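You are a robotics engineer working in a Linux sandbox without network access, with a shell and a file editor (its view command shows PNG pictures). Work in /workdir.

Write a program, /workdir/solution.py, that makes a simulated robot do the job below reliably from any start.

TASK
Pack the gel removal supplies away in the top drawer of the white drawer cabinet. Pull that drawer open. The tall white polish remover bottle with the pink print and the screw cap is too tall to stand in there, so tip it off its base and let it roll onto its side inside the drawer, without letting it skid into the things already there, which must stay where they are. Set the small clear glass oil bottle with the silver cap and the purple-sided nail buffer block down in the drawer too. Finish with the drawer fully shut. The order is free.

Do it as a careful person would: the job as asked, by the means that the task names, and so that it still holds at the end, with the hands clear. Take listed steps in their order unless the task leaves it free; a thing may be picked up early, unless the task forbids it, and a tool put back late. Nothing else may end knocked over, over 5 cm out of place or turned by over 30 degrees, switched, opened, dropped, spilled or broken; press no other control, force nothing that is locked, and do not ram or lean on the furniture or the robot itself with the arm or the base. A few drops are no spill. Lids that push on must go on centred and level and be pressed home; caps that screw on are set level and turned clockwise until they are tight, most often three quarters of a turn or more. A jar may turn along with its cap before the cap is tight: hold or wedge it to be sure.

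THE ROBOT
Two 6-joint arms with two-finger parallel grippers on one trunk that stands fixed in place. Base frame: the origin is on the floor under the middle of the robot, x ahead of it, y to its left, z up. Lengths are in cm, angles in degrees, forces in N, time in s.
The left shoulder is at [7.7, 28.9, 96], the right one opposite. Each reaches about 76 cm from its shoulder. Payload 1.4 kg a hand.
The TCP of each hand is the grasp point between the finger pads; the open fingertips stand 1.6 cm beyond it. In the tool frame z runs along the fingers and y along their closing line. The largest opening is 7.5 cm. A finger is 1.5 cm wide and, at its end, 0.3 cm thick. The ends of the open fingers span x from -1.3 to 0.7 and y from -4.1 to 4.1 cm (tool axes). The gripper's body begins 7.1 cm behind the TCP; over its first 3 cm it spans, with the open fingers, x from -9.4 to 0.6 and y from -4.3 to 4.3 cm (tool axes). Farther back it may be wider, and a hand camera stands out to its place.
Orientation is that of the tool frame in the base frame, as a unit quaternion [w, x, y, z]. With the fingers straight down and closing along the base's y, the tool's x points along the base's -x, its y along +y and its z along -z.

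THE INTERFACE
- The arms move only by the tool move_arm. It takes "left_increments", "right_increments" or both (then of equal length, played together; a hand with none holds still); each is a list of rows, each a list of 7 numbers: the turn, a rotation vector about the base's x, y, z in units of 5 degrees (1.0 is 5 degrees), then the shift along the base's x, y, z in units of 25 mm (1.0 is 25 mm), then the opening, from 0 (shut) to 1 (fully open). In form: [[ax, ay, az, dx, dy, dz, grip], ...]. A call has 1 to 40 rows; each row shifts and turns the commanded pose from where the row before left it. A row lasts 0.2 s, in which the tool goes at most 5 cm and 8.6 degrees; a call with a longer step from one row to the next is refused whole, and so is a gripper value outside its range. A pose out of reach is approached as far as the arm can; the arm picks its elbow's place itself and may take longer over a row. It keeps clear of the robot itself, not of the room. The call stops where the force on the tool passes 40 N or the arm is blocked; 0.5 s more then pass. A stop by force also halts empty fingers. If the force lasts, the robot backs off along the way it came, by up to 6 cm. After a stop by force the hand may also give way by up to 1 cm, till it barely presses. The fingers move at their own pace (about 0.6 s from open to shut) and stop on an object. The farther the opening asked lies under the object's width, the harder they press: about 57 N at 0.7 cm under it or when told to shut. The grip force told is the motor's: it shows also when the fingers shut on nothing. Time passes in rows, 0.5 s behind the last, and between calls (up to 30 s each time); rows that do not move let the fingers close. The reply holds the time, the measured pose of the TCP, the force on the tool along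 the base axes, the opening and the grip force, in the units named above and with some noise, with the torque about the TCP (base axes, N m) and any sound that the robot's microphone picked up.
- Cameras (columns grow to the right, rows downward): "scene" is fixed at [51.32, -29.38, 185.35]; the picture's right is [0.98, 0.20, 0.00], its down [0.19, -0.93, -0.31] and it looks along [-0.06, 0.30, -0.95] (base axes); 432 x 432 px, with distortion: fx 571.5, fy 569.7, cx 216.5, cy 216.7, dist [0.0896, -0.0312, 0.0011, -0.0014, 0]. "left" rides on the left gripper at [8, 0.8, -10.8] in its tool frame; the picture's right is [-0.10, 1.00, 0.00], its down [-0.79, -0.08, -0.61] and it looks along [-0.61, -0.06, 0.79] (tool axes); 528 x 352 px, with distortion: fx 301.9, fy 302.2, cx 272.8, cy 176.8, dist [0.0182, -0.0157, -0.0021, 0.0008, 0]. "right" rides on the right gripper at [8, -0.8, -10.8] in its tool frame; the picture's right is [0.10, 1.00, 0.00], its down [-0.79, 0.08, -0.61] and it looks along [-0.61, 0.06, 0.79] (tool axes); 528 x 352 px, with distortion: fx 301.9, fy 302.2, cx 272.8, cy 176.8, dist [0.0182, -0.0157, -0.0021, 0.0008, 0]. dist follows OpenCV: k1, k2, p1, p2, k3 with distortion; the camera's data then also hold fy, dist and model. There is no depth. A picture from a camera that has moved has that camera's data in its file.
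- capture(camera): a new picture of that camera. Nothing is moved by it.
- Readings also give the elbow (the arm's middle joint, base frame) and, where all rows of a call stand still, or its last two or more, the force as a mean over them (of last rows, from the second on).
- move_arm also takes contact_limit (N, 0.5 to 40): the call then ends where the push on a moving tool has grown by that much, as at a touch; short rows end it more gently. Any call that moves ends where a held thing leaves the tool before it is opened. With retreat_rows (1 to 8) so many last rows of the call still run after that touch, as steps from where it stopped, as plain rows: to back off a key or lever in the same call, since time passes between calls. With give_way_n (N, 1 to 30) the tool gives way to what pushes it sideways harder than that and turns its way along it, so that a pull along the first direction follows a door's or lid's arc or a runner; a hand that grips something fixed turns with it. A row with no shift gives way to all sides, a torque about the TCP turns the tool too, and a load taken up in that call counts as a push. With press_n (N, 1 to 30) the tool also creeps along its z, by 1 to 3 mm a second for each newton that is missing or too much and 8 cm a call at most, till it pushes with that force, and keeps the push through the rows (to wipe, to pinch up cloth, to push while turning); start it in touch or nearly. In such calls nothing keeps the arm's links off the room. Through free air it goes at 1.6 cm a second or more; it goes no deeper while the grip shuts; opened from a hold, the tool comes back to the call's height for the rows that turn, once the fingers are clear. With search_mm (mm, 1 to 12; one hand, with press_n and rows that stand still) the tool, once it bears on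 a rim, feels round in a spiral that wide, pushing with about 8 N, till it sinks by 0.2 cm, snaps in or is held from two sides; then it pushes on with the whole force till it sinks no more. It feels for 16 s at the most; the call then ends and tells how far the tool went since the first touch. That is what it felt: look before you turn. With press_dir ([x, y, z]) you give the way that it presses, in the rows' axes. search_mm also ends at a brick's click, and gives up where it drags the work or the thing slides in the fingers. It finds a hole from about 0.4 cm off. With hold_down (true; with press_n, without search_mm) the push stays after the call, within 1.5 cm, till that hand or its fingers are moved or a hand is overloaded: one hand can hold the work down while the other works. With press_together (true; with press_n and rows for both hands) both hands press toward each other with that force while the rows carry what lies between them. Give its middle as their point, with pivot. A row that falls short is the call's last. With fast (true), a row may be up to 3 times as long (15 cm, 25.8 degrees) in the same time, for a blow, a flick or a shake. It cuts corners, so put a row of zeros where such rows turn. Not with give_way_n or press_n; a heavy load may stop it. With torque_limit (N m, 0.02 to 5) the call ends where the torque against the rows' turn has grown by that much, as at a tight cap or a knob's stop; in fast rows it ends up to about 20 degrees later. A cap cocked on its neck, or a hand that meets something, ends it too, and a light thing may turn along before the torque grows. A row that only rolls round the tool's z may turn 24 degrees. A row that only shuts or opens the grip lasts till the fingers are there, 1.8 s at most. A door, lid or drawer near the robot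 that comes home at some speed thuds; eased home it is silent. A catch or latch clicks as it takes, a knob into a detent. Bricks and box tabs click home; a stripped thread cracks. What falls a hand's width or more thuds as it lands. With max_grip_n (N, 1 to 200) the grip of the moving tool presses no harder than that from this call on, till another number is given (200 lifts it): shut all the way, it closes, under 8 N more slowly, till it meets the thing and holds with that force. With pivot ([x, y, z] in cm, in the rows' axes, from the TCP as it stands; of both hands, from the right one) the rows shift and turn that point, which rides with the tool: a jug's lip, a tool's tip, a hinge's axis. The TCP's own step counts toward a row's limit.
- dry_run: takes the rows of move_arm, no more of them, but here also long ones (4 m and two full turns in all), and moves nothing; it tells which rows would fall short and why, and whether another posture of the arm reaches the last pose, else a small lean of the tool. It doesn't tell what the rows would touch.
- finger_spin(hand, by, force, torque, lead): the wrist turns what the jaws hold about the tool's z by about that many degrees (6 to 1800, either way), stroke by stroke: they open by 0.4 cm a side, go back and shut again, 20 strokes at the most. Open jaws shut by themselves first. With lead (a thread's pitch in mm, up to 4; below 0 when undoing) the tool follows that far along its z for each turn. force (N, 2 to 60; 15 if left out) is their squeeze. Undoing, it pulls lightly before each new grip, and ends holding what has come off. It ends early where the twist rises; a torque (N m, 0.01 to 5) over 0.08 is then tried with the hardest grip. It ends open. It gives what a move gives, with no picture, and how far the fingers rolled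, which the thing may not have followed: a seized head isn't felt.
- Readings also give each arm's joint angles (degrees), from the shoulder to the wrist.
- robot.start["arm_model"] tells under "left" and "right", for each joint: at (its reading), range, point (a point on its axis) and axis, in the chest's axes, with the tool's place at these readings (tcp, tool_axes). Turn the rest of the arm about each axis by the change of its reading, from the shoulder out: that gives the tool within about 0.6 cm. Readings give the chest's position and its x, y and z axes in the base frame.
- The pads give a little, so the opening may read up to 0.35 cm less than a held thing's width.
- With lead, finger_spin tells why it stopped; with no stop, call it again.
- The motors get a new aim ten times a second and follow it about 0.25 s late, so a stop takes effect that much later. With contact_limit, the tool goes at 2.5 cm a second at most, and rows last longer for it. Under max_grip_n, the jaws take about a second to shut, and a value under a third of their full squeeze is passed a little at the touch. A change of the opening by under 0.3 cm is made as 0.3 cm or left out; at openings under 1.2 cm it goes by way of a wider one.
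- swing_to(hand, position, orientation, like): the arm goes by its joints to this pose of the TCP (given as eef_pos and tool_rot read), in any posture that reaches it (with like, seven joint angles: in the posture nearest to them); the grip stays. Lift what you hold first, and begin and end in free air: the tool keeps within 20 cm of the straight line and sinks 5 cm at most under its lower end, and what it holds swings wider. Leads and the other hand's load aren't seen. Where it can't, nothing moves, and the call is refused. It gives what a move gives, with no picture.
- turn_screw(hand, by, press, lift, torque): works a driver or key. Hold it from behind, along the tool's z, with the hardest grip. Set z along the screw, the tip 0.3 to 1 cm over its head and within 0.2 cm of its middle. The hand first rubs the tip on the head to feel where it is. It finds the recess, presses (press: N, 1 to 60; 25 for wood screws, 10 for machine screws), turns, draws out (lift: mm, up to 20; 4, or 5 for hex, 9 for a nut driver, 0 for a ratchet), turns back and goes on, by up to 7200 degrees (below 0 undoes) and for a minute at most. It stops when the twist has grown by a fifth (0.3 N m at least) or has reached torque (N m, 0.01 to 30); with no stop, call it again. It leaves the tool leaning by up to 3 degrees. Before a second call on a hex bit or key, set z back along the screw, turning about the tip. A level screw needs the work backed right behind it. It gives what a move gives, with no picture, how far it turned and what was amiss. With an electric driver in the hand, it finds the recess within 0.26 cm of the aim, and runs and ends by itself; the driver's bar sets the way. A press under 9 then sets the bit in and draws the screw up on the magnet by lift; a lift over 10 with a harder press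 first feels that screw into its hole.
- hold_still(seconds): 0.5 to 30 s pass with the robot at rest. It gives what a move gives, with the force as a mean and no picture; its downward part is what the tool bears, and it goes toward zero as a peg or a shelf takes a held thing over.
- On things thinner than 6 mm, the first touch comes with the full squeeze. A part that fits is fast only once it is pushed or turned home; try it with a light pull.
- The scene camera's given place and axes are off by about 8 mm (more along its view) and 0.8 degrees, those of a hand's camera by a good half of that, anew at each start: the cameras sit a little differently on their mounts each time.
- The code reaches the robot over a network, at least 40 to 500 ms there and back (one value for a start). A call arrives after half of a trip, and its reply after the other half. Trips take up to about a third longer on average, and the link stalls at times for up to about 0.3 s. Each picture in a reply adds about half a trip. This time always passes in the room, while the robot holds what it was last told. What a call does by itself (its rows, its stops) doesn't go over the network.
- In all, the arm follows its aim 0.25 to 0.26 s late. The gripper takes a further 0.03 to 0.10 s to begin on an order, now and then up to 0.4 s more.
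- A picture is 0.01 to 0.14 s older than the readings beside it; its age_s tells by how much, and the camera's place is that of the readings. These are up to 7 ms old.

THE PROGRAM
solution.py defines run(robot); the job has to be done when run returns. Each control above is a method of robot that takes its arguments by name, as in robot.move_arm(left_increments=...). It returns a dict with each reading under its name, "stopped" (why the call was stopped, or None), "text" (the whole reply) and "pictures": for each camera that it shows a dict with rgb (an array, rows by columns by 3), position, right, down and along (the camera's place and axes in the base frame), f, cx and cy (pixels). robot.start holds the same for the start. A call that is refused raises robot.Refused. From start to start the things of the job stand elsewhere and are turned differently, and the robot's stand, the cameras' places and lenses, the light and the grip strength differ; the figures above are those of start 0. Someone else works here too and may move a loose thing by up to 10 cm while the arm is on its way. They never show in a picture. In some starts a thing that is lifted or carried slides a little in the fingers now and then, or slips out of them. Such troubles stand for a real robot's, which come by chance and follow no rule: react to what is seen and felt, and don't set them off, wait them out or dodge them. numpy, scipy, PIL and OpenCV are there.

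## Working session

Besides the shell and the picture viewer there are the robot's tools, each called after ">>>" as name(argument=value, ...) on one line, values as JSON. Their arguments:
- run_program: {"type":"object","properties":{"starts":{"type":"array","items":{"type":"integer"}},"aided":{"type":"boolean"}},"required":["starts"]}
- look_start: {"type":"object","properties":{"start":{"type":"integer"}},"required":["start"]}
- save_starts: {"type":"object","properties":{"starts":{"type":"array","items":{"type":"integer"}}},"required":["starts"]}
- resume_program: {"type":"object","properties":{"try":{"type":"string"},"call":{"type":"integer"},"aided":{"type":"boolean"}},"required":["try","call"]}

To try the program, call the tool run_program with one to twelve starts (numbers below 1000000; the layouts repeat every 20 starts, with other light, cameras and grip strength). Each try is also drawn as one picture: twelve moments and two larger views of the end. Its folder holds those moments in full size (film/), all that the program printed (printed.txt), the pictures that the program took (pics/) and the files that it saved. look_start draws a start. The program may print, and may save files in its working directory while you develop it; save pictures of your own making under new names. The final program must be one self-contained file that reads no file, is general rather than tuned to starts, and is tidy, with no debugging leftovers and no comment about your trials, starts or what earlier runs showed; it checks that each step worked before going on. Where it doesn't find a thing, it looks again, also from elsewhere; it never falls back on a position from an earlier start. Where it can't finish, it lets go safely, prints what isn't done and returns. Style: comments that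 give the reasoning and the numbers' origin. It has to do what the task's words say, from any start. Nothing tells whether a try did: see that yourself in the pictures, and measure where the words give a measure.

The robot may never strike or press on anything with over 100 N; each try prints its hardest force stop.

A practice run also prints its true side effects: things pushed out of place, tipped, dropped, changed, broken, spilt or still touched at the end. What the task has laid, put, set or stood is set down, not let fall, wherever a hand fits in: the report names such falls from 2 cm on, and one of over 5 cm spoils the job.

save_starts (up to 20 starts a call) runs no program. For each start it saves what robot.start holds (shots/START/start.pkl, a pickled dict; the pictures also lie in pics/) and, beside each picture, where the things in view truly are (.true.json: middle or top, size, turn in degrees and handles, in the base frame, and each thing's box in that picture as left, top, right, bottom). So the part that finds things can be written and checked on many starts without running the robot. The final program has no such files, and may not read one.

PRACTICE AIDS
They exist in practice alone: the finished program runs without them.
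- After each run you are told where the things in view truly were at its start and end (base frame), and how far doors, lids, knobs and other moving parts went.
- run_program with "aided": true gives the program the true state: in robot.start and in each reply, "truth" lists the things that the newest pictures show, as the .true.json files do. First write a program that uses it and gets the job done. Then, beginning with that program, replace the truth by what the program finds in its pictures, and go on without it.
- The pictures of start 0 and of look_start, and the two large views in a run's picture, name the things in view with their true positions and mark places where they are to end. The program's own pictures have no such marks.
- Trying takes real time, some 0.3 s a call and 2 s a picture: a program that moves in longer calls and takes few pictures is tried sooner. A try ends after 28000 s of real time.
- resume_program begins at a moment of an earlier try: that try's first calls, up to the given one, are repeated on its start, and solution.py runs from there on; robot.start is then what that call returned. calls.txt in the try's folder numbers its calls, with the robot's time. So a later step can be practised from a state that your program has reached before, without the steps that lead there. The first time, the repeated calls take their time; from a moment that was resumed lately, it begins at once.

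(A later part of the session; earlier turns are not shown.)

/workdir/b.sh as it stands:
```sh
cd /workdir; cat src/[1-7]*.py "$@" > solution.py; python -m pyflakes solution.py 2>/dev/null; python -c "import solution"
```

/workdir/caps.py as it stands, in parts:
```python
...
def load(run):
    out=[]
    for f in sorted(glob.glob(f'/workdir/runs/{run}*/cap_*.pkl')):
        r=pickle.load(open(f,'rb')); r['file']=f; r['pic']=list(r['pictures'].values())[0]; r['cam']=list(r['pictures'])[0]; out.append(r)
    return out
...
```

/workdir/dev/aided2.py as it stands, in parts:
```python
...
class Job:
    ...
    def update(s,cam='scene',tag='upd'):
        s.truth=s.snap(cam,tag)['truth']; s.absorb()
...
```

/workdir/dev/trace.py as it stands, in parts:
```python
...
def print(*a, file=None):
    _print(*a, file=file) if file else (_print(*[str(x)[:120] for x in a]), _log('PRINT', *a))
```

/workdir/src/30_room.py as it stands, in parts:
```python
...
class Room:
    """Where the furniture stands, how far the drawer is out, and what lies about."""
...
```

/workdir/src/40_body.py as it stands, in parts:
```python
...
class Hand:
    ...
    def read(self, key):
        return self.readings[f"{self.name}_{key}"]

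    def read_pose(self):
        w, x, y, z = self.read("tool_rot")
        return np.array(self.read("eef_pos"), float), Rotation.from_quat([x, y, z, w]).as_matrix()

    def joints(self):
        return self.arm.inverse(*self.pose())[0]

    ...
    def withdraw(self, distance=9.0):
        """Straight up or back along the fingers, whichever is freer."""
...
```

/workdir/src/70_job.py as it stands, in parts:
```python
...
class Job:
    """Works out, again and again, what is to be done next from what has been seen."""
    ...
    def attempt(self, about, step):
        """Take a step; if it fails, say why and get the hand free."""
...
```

```bash
cd /workdir && cat dev/res.py; ls -t dev | head; cat dev/e8.py; cat runs/027_start29/printed.txt | head -30; cat runs/026_start29/printed.txt | head -30
```

```text
def resumed(robot, start):
    import pickle
    s0=pickle.load(open(f'/workdir/shots/{start}/start.pkl','rb'))
    robot.start={**s0,**robot.start,'pictures':s0['pictures']}
    j=Job(robot)
    for h in j.hands.values():
        h.camera=Hand(type('R',(),{'start':s0})(),h.name,s0).camera; h.opening=h.read('finger_gap')
    return j
def bottle(j,h,tag):
    r=j.snap(h.name,tag); t=next((t for t in r['truth'] if t['name']==TN[REMOVER]),None)
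    print(tag,'tcp',j.room.to_room(h.pose()[0]),'bottle',t and (j.room.to_room(t['centre']),t['tilt']),[l for l in j.readings['text'].split('\n') if 'heard' in l])
e9.py
pt3.py
e10.py
n2.py
n1.py
lk.py
trace.py
d5.py
d4.py
e8.py
def run(robot):
    s=robot.start
    for k in ('left_eef_pos','left_tool_rot','left_joint angles','left_finger_gap','right_eef_pos','right_joint angles'): print(k,s[k])
    for d in np.r_[np.eye(3),-np.eye(3)]:
        print(d,robot.dry_run(left_increments=[[0,0,0,*(d*.3/2.5).tolist(),0]]*20)['text'][-150:])
['stopped', 'text', 'time_s', 'left_eef_pos', 'left_tool_rot', 'left_contact_force', 'left_wrist_torque', 'left_finger_gap', 'left_grasp_force', 'left_joint angles', 'left_elbow', 'left hand out of reach, approached as far as the arm can', 'right_eef_pos', 'right_tool_rot', 'right_contact_force', 'right_wrist_torque', 'right_finger_gap', 'right_grasp_force', 'right_joint angles', 'right_elbow', "left joints allow a turn about the tool's z of", 'chest position', 'chest axes', 'stops so far', 'pictures', 'arm_model']
left [53.02, 5.66, 87.31] [0.117, 0.35, 0.927, -0.07] [26.4, 69.6, 0.0, 19.3, 76.8, 83.3, -14.2]
right [33.72, -42.93, 97.79] [0.193, 0.214, 0.958, -0.007] [-27.4, -3.2, 0.0, 108.5, 52.9, 85.2, -1.3]
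time_s: 88.7
left_eef_pos: [51.84, 6.48, 87.21]
left_tool_rot: [0.126, 0.349, 0.926, -0.072]
left_contact_force: [3.6, -2.0, -0.5]
left_wrist_torque: [-0.04, -0.05, 0.01]
left_finger_gap: 7.5
left_grasp_force: 0.1
left_joint angles: [26.2, 56.8, 0.0, 44.6, 63.4, 83.3, -14.2]
left_elbow: [27.6, 19.4, 110.51]
right_eef_pos: [33.73, -42.93, 97.81]
right_tool_rot: [0.194, 0.214, 0.957, -0.007]
right_contact_force: [-0.7, 0.2, -2.8]
right_wrist_torque: [-0.02, -0.01, 0.05]
right_finger_gap: 7.47
right_grasp_force: 0.1
right_joint angles: [-27.4, -3.2, 0.0, 108.5, 52.9, 85.2, -1.3]
right_elbow: [6.5, -30.2, 122.42]
chest position: [-0.0, 0.01, 96.01]
chest axes: [[1.0, 0.0, 0.0], [0.0, 1.0, 0.0], [0.0, 0.0, 1.0]]
stops so far: 1, the hardest at 40 N
time_s: 90.5
left_eef_pos: [46.96, 9.16, 86.23]
left_tool_rot: [0.102, 0.348, 0.929, -0.069]
left_contact_force: [3.2, -1.3, -1.7]
left_wrist_torque: [0.01, 0.06, 0.04]
left_finger_gap: 7.5
left_grasp_force: 0.1
[64.68, -8.58, 59.6] [-1.2, -0.2, -0.7] 1.23 [27.9, 104.8, 0.0, 23.4, 16.3, 106.4, -65.6] None None 0.02
[64.34, -8.43, 59.63] [-8.6, -4.9, 2.9] 1.18 [27.9, 101.0, 0.0, 31.5, 11.5, 105.6, -64.3] None None 0.05
[64.22, -8.44, 59.68] [3.2, 0.5, -0.6] 1.17 [28.0, 99.7, 0.0, 34.4, 9.4, 105.7, -64.2] None None 0.05
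[64.16, -8.43, 59.71] [11.0, 4.1, -0.4] 1.17 [28.0, 98.2, 0.0, 38.4, 5.7, 105.7, -64.3] None None 0.05
[64.08, -8.42, 59.7] [14.2, 4.5, -4.3] 1.17 [28.1, 97.0, 0.0, 41.8, 2.4, 105.5, -64.6] None None 0.1
[64.0, -8.42, 59.69] [17.6, 4.5, -6.0] 1.17 [28.1, 96.0, 0.0, 44.6, -0.4, 105.3, -64.9] None None 0.16
[63.89, -8.41, 59.68] [22.0, 5.5, -9.1] 1.16 [28.0, 95.0, 0.0, 47.7, -3.5, 104.6, -65.3] None None 0.2
[63.77, -8.41, 59.65] [23.9, 5.5, -11.2] 1.16 [27.9, 94.2, 0.0, 50.0, -5.8, 104.0, -65.6] None None 0.25
[63.39, -8.41, 59.65] [22.4, 4.8, -10.7] 1.16 [27.9, 93.1, 0.0, 52.4, -6.9, 103.5, -65.6] None None 0.63
[61.81, -8.43, 59.71] [9.1, 3.5, 0.5] 1.18 [29.2, 90.9, 0.0, 55.9, -5.5, 106.0, -64.0] None None 2.32
[60.91, -8.5, 59.73] [4.6, 0.9, 0.3] 1.18 [29.7, 89.5, 0.0, 58.7, -5.7, 106.4, -63.3] None None 3.2
[60.37, -8.48, 59.73] [7.0, 1.6, 0.8] 1.18 [30.0, 88.6, 0.0, 60.8, -6.6, 106.7, -63.0] None None 3.73
[59.95, -8.46, 59.74] [7.3, 2.5, 0.5] 1.18 [30.3, 87.9, 0.0, 62.5, -7.4, 107.0, -62.8] None None 4.15
```

```bash
cd /workdir && cat > dev/e9.py <<'EOF'


def run(robot):
    import pickle
    np.set_printoptions(precision=1, suppress=True, linewidth=200)
    now = robot.start
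    start = 29 if now['time_s'] < 150 else 28
    s0 = pickle.load(open(f'/workdir/shots/{start}/start.pkl', 'rb'))
    class R:
        Refused = robot.Refused; move_arm = staticmethod(robot.move_arm); capture = staticmethod(robot.capture)
    R.start = s0
    job = Job(R)
    job.hands[0].readings.update(now)
    room = Room(*{29: ((64.9, -8.3), -0.3), 28: ((64.5, -12.5), 0.1)}[start])
    room.pull = {29: 0, 28: 34.8}[start]
    job.room = job.hands[0].room = job.hands[1].room = room
    for hand in job.hands:
        hand.aim = hand.read_pose()
        if hand.read('finger_gap') < 4: hand.opening = 0
    for hand in job.hands:
        print(hand.name, hand.read("joint angles"), hand.joints())
        job.hand = hand
        if hand.opening == 0: hand.withdraw(6.0); print(hand.readings['text'][-300:])
        print(job.attempt("parking", hand.park), hand.read("joint angles"))
EOF
sh b.sh dev/e9.py
```

```text
(no output)
```

>>> resume_program(try="025_start29", call=28)

```text
start 29: the program ran to its end; ended at 92 s after 1 calls; force stops 0; side effects: none; picture: runs/028_start29/film.png
truly, at the start (base frame, cm): top drawer middle [83.5, -8.0, 58.9], slid to 0.0 (shut 0.0, open 41.5); polish remover bottle middle [38.9, 45.2, 82.6], turned -96.0 degrees; cuticle oil bottle middle [48.0, 47.5, 78.6], turned -90.0 degrees; nail buffer middle [44.0, 29.0, 76.6], turned 145.0 degrees; lid middle [38.9, 45.2, 88.7], turned -96.0 degrees; oil brush cap middle [48.0, 47.5, 80.2], turned -90.0 degrees
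truly, at the end (base frame, cm): top drawer middle [83.4, -8.0, 58.9], slid to 0.03 (shut 0.0, open 41.5); polish remover bottle middle [38.9, 45.2, 82.6], turned -96.0 degrees; cuticle oil bottle middle [48.0, 47.5, 78.6], turned -90.0 degrees; nail buffer middle [44.0, 29.0, 76.6], turned 145.0 degrees; lid middle [38.9, 45.2, 88.7], turned -96.0 degrees; oil brush cap middle [48.0, 47.5, 80.2], turned -90.0 degrees; lint-free wipe middle [66.9, 36.1, 76.1], its own corners [[64.2, 39.9, 76.1], [63.6, 33.9, 76.2], [69.5, 32.4, 76.1], [70.1, 38.4, 76.2]], 100% lying open; lint-free wipe middle [68.5, 44.8, 76.1], its own corners [[64.7, 47.4, 76.1], [66.1, 41.5, 76.1], [72.2, 42.2, 76.1], [70.8, 48.0, 76.1]], 100% lying open
truly, parts that move: top drawer slides from 0 (shut) to 415 (open) mm: 0 at the start, 0 to 0.3 on the way, 0.3 at the end; sanding bit turns from 0 (shut) to 360 (open) degrees: 0 at the start, 0 to 0 on the way, 0 at the end
left [26.4, 69.6, 0.0, 19.3, 76.8, 83.3, -14.2] [-26.5  62.6  33.8  69.4  -6.6  14.1]
True [-24.4, -6.2, 0.0, 110.4, 49.8, 90.3, 0.4]
right [-27.4, -3.2, 0.0, 108.5, 52.9, 85.2, -1.3] [-27.5  -3.2 108.4  52.9   4.8  -1.3]
True [-27.4, -3.2, 0.0, 108.5, 52.9, 85.2, -1.3]
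```

>>> resume_program(try="025_start28", call=75)

```text
start 28: the program ran to its end; ended at 218 s after 2 calls; force stops 0; side effects: oil bottle is still touched; picture: runs/029_start28/film.png
truly, at the start (base frame, cm): top drawer middle [83.5, -13.0, 58.9], slid to 0.0 (shut 0.0, open 41.5); polish remover bottle middle [54.1, 17.7, 82.6], turned 171.0 degrees; cuticle oil bottle middle [48.0, 33.4, 78.6], turned -90.0 degrees; nail buffer middle [39.9, 32.6, 76.6], turned 151.0 degrees; lid middle [54.1, 17.7, 88.7], turned 171.0 degrees; oil brush cap middle [48.0, 33.4, 80.2], turned -90.0 degrees
truly, at the end (base frame, cm): top drawer middle [48.6, -13.0, 58.9], slid to 34.9 (shut 0.0, open 41.5); polish remover bottle middle [57.7, -9.0, 58.9], turned -109.0 degrees; top drawer inside top [57.2, -13.0, 56.6], turned -90.0 degrees; cuticle oil bottle middle [33.9, -43.4, 96.4], turned 64.0 degrees; nail buffer middle [39.9, 32.6, 76.6], turned 151.0 degrees; oil brush cap middle [33.9, -43.3, 98.1], turned 64.0 degrees; lint-free wipe middle [68.5, 39.8, 76.1], its own corners [[64.7, 42.4, 76.1], [66.2, 36.5, 76.1], [72.2, 37.1, 76.1], [70.8, 43.0, 76.1]], 100% lying open; lint-free wipe middle [66.9, 31.1, 76.1], its own corners [[64.3, 34.9, 76.1], [63.6, 28.9, 76.2], [69.5, 27.4, 76.1], [70.1, 33.4, 76.2]], 100% lying open; swatch stick middle [70.5, 55.3, 76.5], turned 86.0 degrees
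truly, parts that move: top drawer slides from 0 (shut) to 415 (open) mm: 0 at the start, 0 to 349.1 on the way, 349 at the end; second drawer slides from 0 (shut) to 415 (open) mm: 0 at the start, 0 to 0 on the way, 0 at the end; third drawer slides from 0 (shut) to 415 (open) mm: 0 at the start, 0 to 0 on the way, 0 at the end; sanding bit turns from 0 (shut) to 360 (open) degrees: 0 at the start, 0 to 0 on the way, 0 at the end; fourth drawer slides from 0 (shut) to 415 (open) mm: 0 at the start, 0 to 0 on the way, 0 at the end
left [-24.7, -5.3, 0.0, 110.3, 49.5, 90.6, -0.1] [ 24.8  -5.3 110.3  49.5   0.5   0.2]
True [-24.7, -5.3, 0.0, 110.3, 49.5, 90.6, -0.1]
right [49.2, 76.2, 0.0, 17.1, 61.1, 83.6, -8.1] [49.2 68.  33.8 52.5  6.4 -8.2]
nger_gap: 3.44
right_grasp_force: 13.0
right_joint angles: [48.2, 61.2, 0.0, 36.1, 58.2, 83.3, -8.4]
right_elbow: [22.8, -11.3, 108.69]
right joints allow a turn about the tool's z of: [130.0, -110.0]
chest position: [0.01, -0.01, 96.0]
chest axes: [[1.0, 0.0, 0.0], [0.0, 1.0, 0.0], [0.0, 0.0, 1.0]]
True [-24.3, -4.9, 0.0, 109.6, 50.3, 90.9, 1.0]
```

```bash
cd /workdir && sh b.sh dev/trace.py
cat > dev/sm.sh <<'EOF'
# summary of logs: sh dev/sm.sh 030
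cd /workdir
for d in runs/$1_*; do echo "## $d $(tail -1 $d/calls.txt)"; grep -a "PRINT\|SEND\|FAILED" $d/log.txt | grep -av "SEND [a-z]* None" | cut -c1-210 | sed 's/{.*//' | head -${2:-14}; done
EOF
```

```text
(no output)
```

>>> run_program(starts=[28,29,43,45,47,49,53,54,55,56], aided=true)

```text
start 28: the program ran to its end; ended at 382 s after 129 calls; force stops 0; side effects: none; picture: runs/030_start28/film.png
truly, at the start (base frame, cm): top drawer middle [83.5, -13.0, 58.9], slid to 0.0 (shut 0.0, open 41.5); polish remover bottle middle [54.1, 17.7, 82.6], turned 171.0 degrees; cuticle oil bottle middle [48.0, 33.4, 78.6], turned -90.0 degrees; nail buffer middle [39.9, 32.6, 76.6], turned 151.0 degrees; lid middle [54.1, 17.7, 88.7], turned 171.0 degrees; oil brush cap middle [48.0, 33.4, 80.2], turned -90.0 degrees
truly, at the end (base frame, cm): top drawer middle [83.5, -13.0, 58.9], slid to 0.0 (shut 0.0, open 41.5); cuticle oil bottle middle [90.1, -18.5, 59.1], turned 28.0 degrees; nail buffer middle [97.2, -19.9, 57.2], turned 165.0 degrees; lint-free wipe middle [68.5, 39.8, 76.1], its own corners [[64.7, 42.4, 76.1], [66.2, 36.5, 76.1], [72.2, 37.1, 76.1], [70.8, 43.0, 76.1]], 100% lying open; lint-free wipe middle [66.9, 31.1, 76.1], its own corners [[64.3, 34.9, 76.1], [63.6, 28.9, 76.2], [69.5, 27.4, 76.1], [70.1, 33.4, 76.2]], 100% lying open
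truly, parts that move: top drawer slides from 0 (shut) to 415 (open) mm: 0 at the start, 0 to 353 on the way, 0 at the end; second drawer slides from 0 (shut) to 415 (open) mm: 0 at the start, 0 to 0 on the way, 0 at the end; third drawer slides from 0 (shut) to 415 (open) mm: 0 at the start, 0 to 0 on the way, 0 at the end; sanding bit turns from 0 (shut) to 360 (open) degrees: 0 at the start, 0 to 0 on the way, 0 at the end; fourth drawer slides from 0 (shut) to 415 (open) mm: 0 at the start, 0 to 0 on the way, 0 at the end
All three things are in the drawer, and it is shut.

start 29: the program ran to its end; ended at 431 s after 135 calls; force stops 1, the hardest at 40 N; side effects: none; picture: runs/030_start29/film.png
truly, at the start (base frame, cm): top drawer middle [83.5, -8.0, 58.9], slid to 0.0 (shut 0.0, open 41.5); polish remover bottle middle [38.9, 45.2, 82.6], turned -96.0 degrees; cuticle oil bottle middle [48.0, 47.5, 78.6], turned -90.0 degrees; nail buffer middle [44.0, 29.0, 76.6], turned 145.0 degrees; lid middle [38.9, 45.2, 88.7], turned -96.0 degrees; oil brush cap middle [48.0, 47.5, 80.2], turned -90.0 degrees
truly, at the end (base frame, cm): top drawer middle [83.5, -8.0, 58.9], slid to 0.0 (shut 0.0, open 41.5); cuticle oil bottle middle [85.6, -1.6, 59.1], turned -121.0 degrees; lint-free wipe middle [66.9, 36.1, 76.1], its own corners [[64.2, 39.9, 76.1], [63.6, 33.9, 76.2], [69.5, 32.4, 76.1], [70.1, 38.4, 76.2]], 100% lying open; lint-free wipe middle [68.5, 44.8, 76.1], its own corners [[64.7, 47.4, 76.1], [66.1, 41.5, 76.1], [72.2, 42.2, 76.1], [70.8, 48.0, 76.1]], 100% lying open
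truly, parts that move: top drawer slides from 0 (shut) to 415 (open) mm: 0 at the start, 0 to 345.7 on the way, 0 at the end; second drawer slides from 0 (shut) to 415 (open) mm: 0 at the start, 0 to 0 on the way, 0 at the end; sanding bit turns from 0 (shut) to 360 (open) degrees: 0 at the start, 0 to 0 on the way, 0 at the end; third drawer slides from 0 (shut) to 415 (open) mm: 0 at the start, 0 to 0 on the way, 0 at the end; fourth drawer slides from 0 (shut) to 415 (open) mm: 0 at the start, 0 to 0 on the way, 0 at the end
opening: the drawer didn't come
All three things are in the drawer, and it is shut.

start 43: the program ran to its end; ended at 353 s after 117 calls; force stops 0; side effects: none; picture: runs/030_start43/film.png
truly, at the start (base frame, cm): top drawer middle [78.5, -8.0, 58.9], slid to 0.0 (shut 0.0, open 41.5); polish remover bottle middle [49.9, 44.3, 82.6], turned -180.0 degrees; cuticle oil bottle middle [43.0, 44.6, 78.6], turned -90.0 degrees; nail buffer middle [43.4, 23.7, 76.6], turned 134.0 degrees; lid middle [49.9, 44.3, 88.7], turned -180.0 degrees; oil brush cap middle [43.0, 44.6, 80.2], turned -90.0 degrees; desk towel middle [64.9, 24.1, 76.3], its own corners [[59.6, 29.6, 76.1], [59.4, 29.1, 76.3], [59.6, 29.0, 76.5], [60.0, 29.4, 76.6]], 28% lying open; lint-free wipe middle [61.9, 36.1, 76.1], its own corners [[59.3, 39.9, 76.1], [58.6, 33.9, 76.2], [64.5, 32.4, 76.1], [65.1, 38.4, 76.2]], 100% lying open; lint-free wipe middle [63.5, 44.8, 76.1], its own corners [[59.7, 47.4, 76.1], [61.2, 41.5, 76.1], [67.2, 42.1, 76.1], [65.8, 48.0, 76.1]], 100% lying open
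truly, at the end (base frame, cm): top drawer middle [78.5, -8.0, 58.9], slid to -0.0 (shut 0.0, open 41.5); nail buffer middle [85.0, -14.1, 57.2], turned -90.0 degrees; lint-free wipe middle [61.9, 36.1, 76.1], its own corners [[59.3, 39.9, 76.1], [58.6, 33.9, 76.2], [64.5, 32.4, 76.1], [65.1, 38.4, 76.2]], 100% lying open; lint-free wipe middle [63.5, 44.8, 76.1], its own corners [[59.7, 47.4, 76.1], [61.2, 41.5, 76.1], [67.2, 42.1, 76.1], [65.8, 48.0, 76.1]], 100% lying open; desk towel middle [64.9, 24.1, 76.3], its own corners [[59.6, 29.6, 76.1], [59.4, 29.1, 76.3], [59.6, 29.0, 76.5], [60.0, 29.4, 76.6]], 28% lying open; sanding bit middle [71.3, 32.5, 77.6], turned to 0.0 degrees (shut 0.0, open 360.0); swatch tray middle [68.0, 60.5, 76.4], turned -90.0 degrees
truly, parts that move: top drawer slides from 0 (shut) to 415 (open) mm: 0 at the start, 0 to 308.6 on the way, -0 at the end; second drawer slides from 0 (shut) to 415 (open) mm: 0 at the start, 0 to 0 on the way, 0 at the end; sanding bit turns from 0 (shut) to 360 (open) degrees: 0 at the start, 0 to 0 on the way, 0 at the end; third drawer slides from 0 (shut) to 415 (open) mm: 0 at the start, 0 to 0 on the way, 0 at the end; fourth drawer slides from 0 (shut) to 415 (open) mm: 0 at the start, 0 to 0 on the way, 0 at the end
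nail buffer: it has been moved
All three things are in the drawer, and it is shut.

start 45: the program ran to its end; ended at 296 s after 94 calls; force stops 0; side effects: none; picture: runs/030_start45/film.png
truly, at the start (base frame, cm): top drawer middle [83.5, -8.0, 58.9], slid to 0.0 (shut 0.0, open 41.5); polish remover bottle middle [46.4, 21.1, 82.6], turned -38.0 degrees; cuticle oil bottle middle [54.3, 33.0, 78.6], turned -90.0 degrees; nail buffer middle [46.5, 31.5, 76.6], turned -93.0 degrees; lid middle [46.4, 21.1, 88.7], turned -38.0 degrees; oil brush cap middle [54.3, 33.0, 80.2], turned -90.0 degrees
truly, at the end (base frame, cm): top drawer middle [83.5, -8.0, 58.9], slid to 0.0 (shut 0.0, open 41.5); polish remover bottle middle [94.6, -3.7, 58.9], turned 81.0 degrees; cuticle oil bottle middle [90.6, -11.0, 59.1], turned -150.0 degrees; nail buffer middle [83.7, 1.4, 57.2], turned 165.0 degrees; lint-free wipe middle [66.9, 36.1, 76.1], its own corners [[64.2, 39.9, 76.1], [63.6, 33.9, 76.2], [69.5, 32.4, 76.1], [70.1, 38.4, 76.2]], 100% lying open; lint-free wipe middle [68.5, 44.8, 76.1], its own corners [[64.7, 47.4, 76.1], [66.1, 41.5, 76.1], [72.2, 42.2, 76.1], [70.8, 48.0, 76.1]], 100% lying open
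truly, parts that move: top drawer slides from 0 (shut) to 415 (open) mm: 0 at the start, 0 to 368.6 on the way, 0 at the end; second drawer slides from 0 (shut) to 415 (open) mm: 0 at the start, 0 to 0 on the way, 0 at the end; third drawer slides from 0 (shut) to 415 (open) mm: 0 at the start, 0 to 0 on the way, 0 at the end; fourth drawer slides from 0 (shut) to 415 (open) mm: 0 at the start, 0 to 0 on the way, 0 at the end; sanding bit turns from 0 (shut) to 360 (open) degrees: 0 at the start, 0 to 0 on the way, 0 at the end
All three things are in the drawer, and it is shut.

start 47: the program ran to its end; ended at 332 s after 111 calls; force stops 0; side effects: none; picture: runs/030_start47/film.png
truly, at the start (base frame, cm): top drawer middle [83.5, -8.0, 58.9], slid to 0.0 (shut 0.0, open 41.5); polish remover bottle middle [54.1, 24.6, 82.6], turned 136.0 degrees; cuticle oil bottle middle [55.3, 33.0, 78.6], turned -90.0 degrees; nail buffer middle [41.9, 32.8, 76.6], turned 45.0 degrees; lid middle [54.1, 24.6, 88.7], turned 136.0 degrees; oil brush cap middle [55.3, 33.0, 80.2], turned -90.0 degrees
truly, at the end (base frame, cm): top drawer middle [83.5, -8.0, 58.9], slid to 0.0 (shut 0.0, open 41.5); nail buffer middle [91.8, -13.5, 57.2], turned -92.0 degrees; lint-free wipe middle [66.9, 36.1, 76.1], its own corners [[64.2, 39.9, 76.1], [63.6, 33.9, 76.2], [69.5, 32.4, 76.1], [70.1, 38.4, 76.2]], 100% lying open; lint-free wipe middle [68.5, 44.8, 76.1], its own corners [[64.7, 47.4, 76.1], [66.1, 41.5, 76.1], [72.2, 42.2, 76.1], [70.8, 48.0, 76.1]], 100% lying open; desk towel middle [69.9, 24.1, 76.3], its own corners [[64.6, 29.6, 76.1], [64.4, 29.1, 76.3], [64.6, 29.0, 76.5], [65.0, 29.5, 76.6]], 28% lying open
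truly, parts that move: top drawer slides from 0 (shut) to 415 (open) mm: 0 at the start, 0 to 357.5 on the way, 0 at the end; second drawer slides from 0 (shut) to 415 (open) mm: 0 at the start, 0 to 0 on the way, 0 at the end; third drawer slides from 0 (shut) to 415 (open) mm: 0 at the start, 0 to 0 on the way, 0 at the end; fourth drawer slides from 0 (shut) to 415 (open) mm: 0 at the start, 0 to 0 on the way, 0 at the end; sanding bit turns from 0 (shut) to 360 (open) degrees: 0 at the start, 0 to 0 on the way, 0 at the end
All three things are in the drawer, and it is shut.

start 49: the program ran to its end; ended at 366 s after 130 calls; force stops 0; side effects: none; picture: runs/030_start49/film.png
truly, at the start (base frame, cm): top drawer middle [83.5, -8.0, 58.9], slid to 0.0 (shut 0.0, open 41.5); polish remover bottle middle [38.9, 45.2, 82.6], turned -96.0 degrees; cuticle oil bottle middle [48.0, 47.5, 78.6], turned -90.0 degrees; nail buffer middle [44.0, 29.0, 76.6], turned 145.0 degrees; lid middle [38.9, 45.2, 88.7], turned -96.0 degrees; oil brush cap middle [48.0, 47.5, 80.2], turned -90.0 degrees; lint-free wipe middle [66.9, 36.1, 76.1], its own corners [[64.3, 39.9, 76.1], [63.6, 33.9, 76.2], [69.5, 32.4, 76.1], [70.1, 38.4, 76.2]], 100% lying open
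truly, at the end (base frame, cm): top drawer middle [83.5, -8.0, 58.9], slid to 0.0 (shut 0.0, open 41.5); cuticle oil bottle middle [87.0, -10.9, 59.1], turned -105.0 degrees; lint-free wipe middle [66.9, 36.1, 76.1], its own corners [[64.3, 39.9, 76.1], [63.6, 33.9, 76.2], [69.5, 32.4, 76.1], [70.1, 38.4, 76.2]], 100% lying open; lint-free wipe middle [68.5, 44.8, 76.1], its own corners [[64.7, 47.4, 76.1], [66.2, 41.5, 76.1], [72.2, 42.1, 76.1], [70.8, 48.0, 76.1]], 100% lying open
truly, parts that move: top drawer slides from 0 (shut) to 415 (open) mm: 0 at the start, 0 to 360 on the way, 0 at the end; second drawer slides from 0 (shut) to 415 (open) mm: 0 at the start, 0 to 0 on the way, 0 at the end; sanding bit turns from 0 (shut) to 360 (open) degrees: 0 at the start, 0 to 0 on the way, 0 at the end; third drawer slides from 0 (shut) to 415 (open) mm: 0 at the start, 0 to 0 on the way, 0 at the end; fourth drawer slides from 0 (shut) to 415 (open) mm: 0 at the start, 0 to 0 on the way, 0 at the end
All three things are in the drawer, and it is shut.

start 53: the program ran to its end; ended at 351 s after 111 calls; force stops 0; side effects: none; picture: runs/030_start53/film.png
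truly, at the start (base frame, cm): top drawer middle [83.5, -8.0, 58.9], slid to 0.0 (shut 0.0, open 41.5); polish remover bottle middle [51.1, 23.0, 82.6], turned 132.0 degrees; cuticle oil bottle middle [51.1, 33.0, 78.6], turned -90.0 degrees; nail buffer middle [38.7, 27.4, 76.6], turned -63.0 degrees; lid middle [51.1, 23.0, 88.7], turned 132.0 degrees; oil brush cap middle [51.1, 33.0, 80.2], turned -90.0 degrees
truly, at the end (base frame, cm): top drawer middle [83.5, -8.0, 58.9], slid to -0.0 (shut 0.0, open 41.5); cuticle oil bottle middle [87.1, -7.5, 59.1], turned -119.0 degrees; lint-free wipe middle [66.9, 36.1, 76.1], its own corners [[64.2, 39.9, 76.1], [63.6, 33.9, 76.2], [69.5, 32.4, 76.1], [70.1, 38.4, 76.2]], 100% lying open; lint-free wipe middle [68.5, 44.8, 76.1], its own corners [[64.7, 47.4, 76.1], [66.1, 41.5, 76.1], [72.2, 42.2, 76.1], [70.8, 48.0, 76.1]], 100% lying open
truly, parts that move: top drawer slides from 0 (shut) to 415 (open) mm: 0 at the start, 0 to 356.1 on the way, -0 at the end; second drawer slides from 0 (shut) to 415 (open) mm: 0 at the start, 0 to 0 on the way, 0 at the end; third drawer slides from 0 (shut) to 415 (open) mm: 0 at the start, 0 to 0 on the way, 0 at the end; fourth drawer slides from 0 (shut) to 415 (open) mm: 0 at the start, 0 to 0 on the way, 0 at the end; sanding bit turns from 0 (shut) to 360 (open) degrees: 0 at the start, 0 to 0 on the way, 0 at the end
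All three things are in the drawer, and it is shut.

start 54: the program ran to its end; ended at 373 s after 125 calls; force stops 0; side effects: none; picture: runs/030_start54/film.png
truly, at the start (base frame, cm): top drawer middle [83.5, -8.0, 58.9], slid to 0.0 (shut 0.0, open 41.5); polish remover bottle middle [56.4, 31.3, 82.6], turned 12.0 degrees; cuticle oil bottle middle [48.0, 45.8, 78.6], turned -90.0 degrees; nail buffer middle [40.7, 32.2, 76.6], turned 155.0 degrees; lid middle [56.4, 31.3, 88.7], turned 12.0 degrees; oil brush cap middle [48.0, 45.8, 80.2], turned -90.0 degrees
truly, at the end (base frame, cm): top drawer middle [83.5, -8.0, 58.9], slid to 0.0 (shut 0.0, open 41.5); cuticle oil bottle middle [88.1, -5.5, 59.1], turned -115.0 degrees; nail buffer middle [90.0, -14.0, 57.2], turned -89.0 degrees; lint-free wipe middle [66.9, 36.1, 76.1], its own corners [[64.3, 39.9, 76.1], [63.6, 33.9, 76.2], [69.5, 32.4, 76.1], [70.1, 38.4, 76.2]], 100% lying open; lint-free wipe middle [68.5, 44.8, 76.1], its own corners [[64.7, 47.4, 76.1], [66.2, 41.5, 76.1], [72.2, 42.1, 76.1], [70.8, 48.0, 76.1]], 100% lying open
truly, parts that move: top drawer slides from 0 (shut) to 415 (open) mm: 0 at the start, 0 to 356.4 on the way, 0 at the end; second drawer slides from 0 (shut) to 415 (open) mm: 0 at the start, 0 to 0 on the way, 0 at the end; third drawer slides from 0 (shut) to 415 (open) mm: 0 at the start, 0 to 0 on the way, 0 at the end; fourth drawer slides from 0 (shut) to 415 (open) mm: 0 at the start, 0 to 0 on the way, 0 at the end; sanding bit turns from 0 (shut) to 360 (open) degrees: 0 at the start, 0 to 0 on the way, 0 at the end; speed dial turns from 0 (shut) to 270 (open) degrees: 0 at the start, 0 to 0 on the way, 0 at the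 end
nail buffer: it slipped out of the fingers
All three things are in the drawer, and it is shut.

start 55: the program ran to its end; ended at 356 s after 123 calls; force stops 0; side effects: none; picture: runs/030_start55/film.png
truly, at the start (base frame, cm): top drawer middle [68.2, 42.8, 58.9], slid to 0.0 (shut 0.0, open 41.5); polish remover bottle middle [37.6, 64.0, 78.4], turned -92.0 degrees; cuticle oil bottle middle [4.1, 56.7, 78.6], turned -45.0 degrees; nail buffer middle [11.7, 53.1, 76.6], turned 94.0 degrees; desk towel middle [36.3, 55.5, 76.3], its own corners [[28.6, 56.3, 76.1], [28.8, 55.7, 76.3], [29.0, 55.9, 76.5], [29.0, 56.6, 76.6]], 27% lying open; lint-free wipe middle [25.3, 62.2, 76.1], its own corners [[20.8, 63.0, 76.1], [24.5, 58.3, 76.2], [29.7, 61.4, 76.1], [26.0, 66.1, 76.2]], 100% lying open; oil brush cap middle [4.1, 56.7, 80.2], turned -45.0 degrees; lid middle [43.7, 63.8, 78.4], turned -92.0 degrees; lint-free wipe middle [20.3, 69.5, 76.1], its own corners [[15.8, 68.7, 76.1], [20.9, 65.5, 76.1], [24.8, 70.2, 76.1], [19.6, 73.4, 76.1]], 100% lying open
truly, at the end (base frame, cm): top drawer middle [68.2, 42.7, 58.9], slid to 0.01 (shut 0.0, open 41.5); desk towel middle [36.3, 55.5, 76.3], its own corners [[28.6, 56.3, 76.1], [28.8, 55.7, 76.3], [29.0, 55.9, 76.5], [29.0, 56.6, 76.6]], 27% lying open; lint-free wipe middle [25.3, 62.2, 76.1], its own corners [[20.8, 63.0, 76.1], [24.5, 58.3, 76.2], [29.7, 61.4, 76.1], [26.0, 66.1, 76.2]], 100% lying open; handpiece rest middle [39.9, 71.9, 76.9], turned -49.0 degrees; nail drill handpiece middle [39.8, 71.9, 77.6], turned -51.0 degrees; lint-free wipe middle [20.3, 69.5, 76.1], its own corners [[15.8, 68.7, 76.1], [20.9, 65.5, 76.1], [24.8, 70.2, 76.1],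 [19.6, 73.4, 76.1]], 100% lying open
truly, parts that move: top drawer slides from 0 (shut) to 415 (open) mm: 0 at the start, 0 to 355.2 on the way, 0.1 at the end; second drawer slides from 0 (shut) to 415 (open) mm: 0 at the start, 0 to 0 on the way, 0 at the end; third drawer slides from 0 (shut) to 415 (open) mm: 0 at the start, 0 to 0 on the way, 0 at the end; fourth drawer slides from 0 (shut) to 415 (open) mm: 0 at the start, 0 to 0 on the way, 0 at the end; speed dial turns from 0 (shut) to 270 (open) degrees: 0 at the start, 0 to 0 on the way, 0 at the end; sanding bit turns from 0 (shut) to 360 (open) degrees: -26.4 at the start, -26.4 to -26.4 on the way, -26.4 at the end
nail buffer: it has been moved
All three things are in the drawer, and it is shut.

start 56: the program ran to its end; ended at 292 s after 103 calls; force stops 0; side effects: none; picture: runs/030_start56/film.png
truly, at the start (base frame, cm): top drawer middle [83.5, -8.0, 58.9], slid to 0.0 (shut 0.0, open 41.5); polish remover bottle middle [52.9, 22.1, 82.6], turned -143.0 degrees; cuticle oil bottle middle [48.0, 35.6, 78.6], turned -90.0 degrees; nail buffer middle [44.4, 27.8, 76.6], turned 87.0 degrees; lid middle [52.9, 22.1, 88.7], turned -143.0 degrees; oil brush cap middle [48.0, 35.6, 80.2], turned -90.0 degrees
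truly, at the end (base frame, cm): top drawer middle [83.5, -8.0, 58.9], slid to 0.0 (shut 0.0, open 41.5); polish remover bottle middle [95.6, 0.5, 58.9], turned -100.0 degrees; cuticle oil bottle middle [87.6, -6.6, 59.1], turned -135.0 degrees; nail buffer middle [95.8, -14.7, 57.2], turned -44.0 degrees; lint-free wipe middle [66.9, 36.1, 76.1], its own corners [[64.3, 39.9, 76.1], [63.6, 33.9, 76.2], [69.5, 32.4, 76.1], [70.1, 38.4, 76.2]], 100% lying open; lint-free wipe middle [68.5, 44.8, 76.1], its own corners [[64.7, 47.4, 76.1], [66.2, 41.5, 76.1], [72.2, 42.1, 76.1], [70.8, 48.0, 76.1]], 100% lying open
truly, parts that move: top drawer slides from 0 (shut) to 415 (open) mm: 0 at the start, 0 to 364.9 on the way, 0 at the end; second drawer slides from 0 (shut) to 415 (open) mm: 0 at the start, 0 to 0 on the way, 0 at the end; third drawer slides from 0 (shut) to 415 (open) mm: 0 at the start, 0 to 0 on the way, 0 at the end; fourth drawer slides from 0 (shut) to 415 (open) mm: 0 at the start, 0 to 0 on the way, 0 at the end; sanding bit turns from 0 (shut) to 360 (open) degrees: 0 at the start, 0 to 0 on the way, 0 at the end
nail buffer: it has been moved
All three things are in the drawer, and it is shut.
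```

```bash
cd /workdir && sh dev/sm.sh 030; cut -c1-260 runs/030_start29/log.txt | sed 's/{.*//' | sed -n 15,40p
```

```text
## runs/030_start28 129 382.1 s move_arm
382 PRINT All three things are in the drawer, and it is shut.
## runs/030_start29 135 430.8 s move_arm
80   SEND right stopped in row 13 (right hand): the force on the tool passed its limit at 40 N (the readings are from after the stop); the commanded pose is now the measured one ['stops so far: 1, the hardest a
85 PRINT opening: the drawer didn't come
88 == FAILED opening cpu 3 pull 0.0 
431 PRINT All three things are in the drawer, and it is shut.
## runs/030_start43 117 352.7 s move_arm
266 PRINT nail buffer: it has been moved
268 == FAILED nail buffer cpu 1 pull 31.0 
353 PRINT All three things are in the drawer, and it is shut.
## runs/030_start45 94 295.9 s move_arm
296 PRINT All three things are in the drawer, and it is shut.
## runs/030_start47 111 332.4 s move_arm
332 PRINT All three things are in the drawer, and it is shut.
## runs/030_start49 130 366.4 s move_arm
366 PRINT All three things are in the drawer, and it is shut.
## runs/030_start53 111 350.4 s move_arm
350 PRINT All three things are in the drawer, and it is shut.
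## runs/030_start54 125 373.0 s move_arm
228   SEND left stopped in row 7 (left hand): the held thing left the tool; the commanded pose is now the measured one ['stopped in row 7 (left hand): the held thing left the tool; the commanded pose is now the
228 PRINT nail buffer: it slipped out of the fingers
230 == FAILED nail buffer cpu 5 pull 35.8 
373 PRINT All three things are in the drawer, and it is shut.
## runs/030_start55 123 356.0 s move_arm
219 PRINT nail buffer: it has been moved
221 == FAILED nail buffer cpu 4 pull 36.3 
356 PRINT All three things are in the drawer, and it is shut.
## runs/030_start56 103 292.2 s move_arm
157 PRINT nail buffer: it has been moved
159 == FAILED nail buffer cpu 4 pull 36.5 
292 PRINT All three things are in the drawer, and it is shut.
38 look 3 left at [-34.86  50.68 104.87] z [ 0.32  0.09 -0.94]
38    nai 0.60 ok [-20.45  38.35  75.8 ] h 1.3 yaw 146 sight 1.00 err [ 0.17 -0.03 -0.8 ] tilt 0
38    pol 0.65 ok [-25.9   54.39  82.36] h 13.6 yaw -2 sight 1.00 err [-0.09 -0.17 -0.39] tilt 0
38    oil 0.25 no [-26.36  57.4   78.04] h 3.5 yaw -91 sight 1.00 err [-9.63  0.54 -1.56] tilt 0
43 look 4 left at [-18.16  37.78 101.38] z [ 0.49  0.   -0.87]
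47 look 5 left at [-18.52  59.31 101.6 ] z [ 0.5  -0.   -0.86]
52 look 6 left at [-28.56  27.64  99.17] z [ 0.17  0.05 -0.98]
52    nai 0.54 ok [-20.24  38.72  76.29] h 1.3 yaw 143 sight 1.00 err [ 0.38  0.33 -0.31] tilt 0
52    oil 0.24 no [10.92 23.96 77.71] h 3.5 yaw 88 sight 1.00 err [ 27.46 -33.1   -1.89] tilt 0
57 look 7 left at [-27.83  43.89  98.93] z [ 0.12  0.13 -0.98]
57    nai 0.60 ok [-20.59  38.59  76.27] h 1.3 yaw 145 sight 1.00 err [ 0.03  0.2  -0.33] tilt 0
57    pol 0.49 ok [-25.75  54.76  82.54] h 13.6 yaw -6 sight 0.83 err [ 0.05  0.2  -0.21] tilt 0
57    oil 0.41 ok [-16.67  57.14  79.51] h 7.2 yaw 2 sight 1.00 err [ 0.05  0.23 -0.09] tilt 0
57 == done looking cpu 11 pull 0.0 
57 planned in 0.0
57 == opening
68 look 8 right at [-5.67 -0.   66.64] z [ 0.71  0.   -0.7 ]
68   seen 0.36 [-0.05  0.62 -1.17] [ 0.4  -0.33 -1.43] pull 0.0 true handle [-0.42  1.49 60.7 ] 0.0
77 fingers right (0, 30.0) -> 1.23 at [ 0.14  0.11 59.64] slack [ 0.02 -0.07 -0.14]
80   SEND right stopped in row 13 (right hand): the force on the tool passed its limit at 40 N (the readings are from after the stop); the commanded pose is now the measured one ['stops so far: 1, the hardest at 40 N', 'stopped in row 13 (right hand): the forc
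83 fingers right (3.6,) -> 3.56 at [-0.59 -0.05 59.15] slack [ 0.02 -0.07 -0.14]
85 PRINT opening: the drawer didn't come
88 == FAILED opening cpu 3 pull 0.0 
88 planned in 0.0
88 == opening
92 look 9 right at [-6.56 -0.03 65.98] z [ 0.76 -0.03 -0.65]
```

```bash
cd /workdir && grep -n " 7[0-9]\.\| 8[0-3]\." runs/030_start29/calls.txt | head; cat dev/e10.py | head -40
```

```text
23:23 72.2 s move_arm
24:24 74.4 s move_arm
25:25 76.8 s move_arm
26:26 80.2 s move_arm
27:27 81.6 s move_arm
28:28 83.3 s move_arm
def run(robot):
    s=robot.start; print(list(s))
    for h in HANDS: print(h,s[h+'_eef_pos'],s[h+'_tool_rot'],s[h+'_joint angles'])
    h='left'
    p=np.array(s[h+'_eef_pos']); 
    like=list(s[h+'_joint angles']); like[3]=45
    try:
        r=robot.swing_to(hand=h,position=(p+[-1.5,1,0]).tolist(),orientation=s[h+'_tool_rot'],like=like)
        print(r['text'])
    except robot.Refused as e: print('refused',e)
    r=robot.move_arm(left_increments=[[0,0,0,-.3,.2,0,1]]*5); print(r['text'])
```

```bash
cd /workdir && cat > dev/e11.py <<'EOF'


def run(robot):
    np.set_printoptions(precision=2, suppress=True, linewidth=200)
    def show(r):
        t = next((x for x in r.get('truth') or [] if x['name'] == 'top drawer'), None)
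        F = np.array(r['right_contact_force'])
        print(r['time_s'], r['right_eef_pos'], F, '%.0f' % np.linalg.norm(F), r['right_joint angles'][3], r['stopped'], r.get('heard'), t and t['now'])
    show(robot.start)
    MODE
EOF
mk(){ sed "s|MODE|$1|" dev/e11.py > /tmp/e.py; sh b.sh /tmp/e.py; }
mk "for i in range(16): show(robot.move_arm(right_increments=[[0,0,0,-.16,0,0,0]]))"
```

```text
(no output)
```

>>> resume_program(try="030_start29", call=25, aided=true)

```text
start 29: the program ran to its end; ended at 94 s after 16 calls; force stops 0; side effects: stock unit drawer6 is still touched; picture: runs/031_start29/film.png
truly, at the start (base frame, cm): top drawer middle [83.5, -8.0, 58.9], slid to 0.0 (shut 0.0, open 41.5); polish remover bottle middle [38.9, 45.2, 82.6], turned -96.0 degrees; cuticle oil bottle middle [48.0, 47.5, 78.6], turned -90.0 degrees; nail buffer middle [44.0, 29.0, 76.6], turned 145.0 degrees; lid middle [38.9, 45.2, 88.7], turned -96.0 degrees; oil brush cap middle [48.0, 47.5, 80.2], turned -90.0 degrees
truly, at the end (base frame, cm): top drawer middle [78.6, -8.0, 58.9], slid to 4.9 (shut 0.0, open 41.5); polish remover bottle middle [38.9, 45.2, 82.6], turned -96.0 degrees; cuticle oil bottle middle [48.0, 47.5, 78.6], turned -90.0 degrees; nail buffer middle [44.0, 29.0, 76.6], turned 145.0 degrees; lid middle [38.9, 45.2, 88.7], turned -96.0 degrees; oil brush cap middle [48.0, 47.5, 80.2], turned -90.0 degrees; second drawer middle [83.5, -8.0, 48.3], slid to 0.0 (shut 0.0, open 41.5); third drawer middle [83.5, -8.0, 37.7], slid to 0.0 (shut 0.0, open 41.5); hand towel middle [92.5, -4.5, 69.1], its own corners [[70.9, 8.1, 68.3], [71.0, 7.2, 68.9], [70.7, 6.8, 69.4], [72.5, 7.6, 70.0]], 26% lying open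; desk towel middle [69.9, 24.1, 76.3], its own corners [[64.6, 29.6, 76.1], [64.4, 29.1, 76.3], [64.6, 29.0, 76.5], [65.0, 29.5, 76.6]], 28% lying open; lint-free wipe middle [66.9, 36.1, 76.1], its own corners [[64.2, 39.9, 76.1], [63.6, 33.9, 76.2], [69.5, 32.4, 76.1], [70.1, 38.4, 76.2]], 100% lying open; lint-free wipe middle [68.5, 44.8, 76.1], its own corners [[64.7, 47.4, 76.1], [66.1, 41.5, 76.1], [72.2, 42.2, 76.1], [70.8, 48.0, 76.1]], 100% lying open; fourth drawer middle [83.5, -8.0, 27.1], slid to 0.0 (shut 0.0, open 41.5)
truly, parts that move: top drawer slides from 0 (shut) to 415 (open) mm: 0 at the start, 0 to 49 on the way, 49 at the end; second drawer slides from 0 (shut) to 415 (open) mm: 0 at the start, 0 to 0 on the way, 0 at the end; sanding bit turns from 0 (shut) to 360 (open) degrees: 0 at the start, 0 to 0 on the way, 0 at the end; third drawer slides from 0 (shut) to 415 (open) mm: 0 at the start, 0 to 0 on the way, 0 at the end; fourth drawer slides from 0 (shut) to 415 (open) mm: 0 at the start, 0 to 0 on the way, 0 at the end
76.8 [64.53, -8.76, 59.61] [-4.2 -1.3  2.4] 5 36.4 None None 0.0
77.9 [64.46, -8.71, 59.65] [ 9.   4.8 -0.1] 10 40.6 None None 0.0
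78.9 [64.36, -8.63, 59.63] [ 8.7  4.4 -0.1] 10 42.9 None None 0.04
80.0 [64.24, -8.49, 59.61] [10.8  5.3 -2. ] 12 45.3 None None 0.09
81.2 [64.2, -8.48, 59.61] [13.2  5.8 -4. ] 15 47.1 None None 0.11
82.2 [64.13, -8.47, 59.62] [16.6  6.1 -6.5] 19 48.9 None None 0.15
83.3 [64.07, -8.45, 59.61] [20.6  6.6 -8.9] 23 50.7 None None 0.19
84.4 [63.95, -8.43, 59.6] [ 24.3   6.1 -11.4] 28 52.8 None None 0.29
85.4 [63.69, -8.42, 59.59] [ 23.2   6.  -11.7] 27 54.6 None None 0.53
86.7 [63.07, -8.43, 59.62] [ 19.4   5.1 -10.2] 23 57.3 None None 1.17
87.7 [61.92, -8.45, 59.62] [ 9.   2.4 -0.9] 9 59.7 None None 2.34
88.9 [61.4, -8.48, 59.62] [10.7  3.3 -2.4] 11 61.4 None None 2.85
89.9 [60.99, -8.51, 59.6] [7.3 1.7 0.9] 8 62.9 None None 3.25
91.0 [60.58, -8.54, 59.63] [5.7 1.6 0.9] 6 64.5 None None 3.66
92.0 [60.21, -8.53, 59.63] [ 8.2  2.4 -0.1] 9 66.0 None None 4.05
93.0 [59.84, -8.51, 59.62] [ 6.8  2.1 -0.1] 7 67.5 None None 4.43
94.1 [59.38, -8.52, 59.62] [6.9 1.5 0.8] 7 69.1 None None 4.87
```

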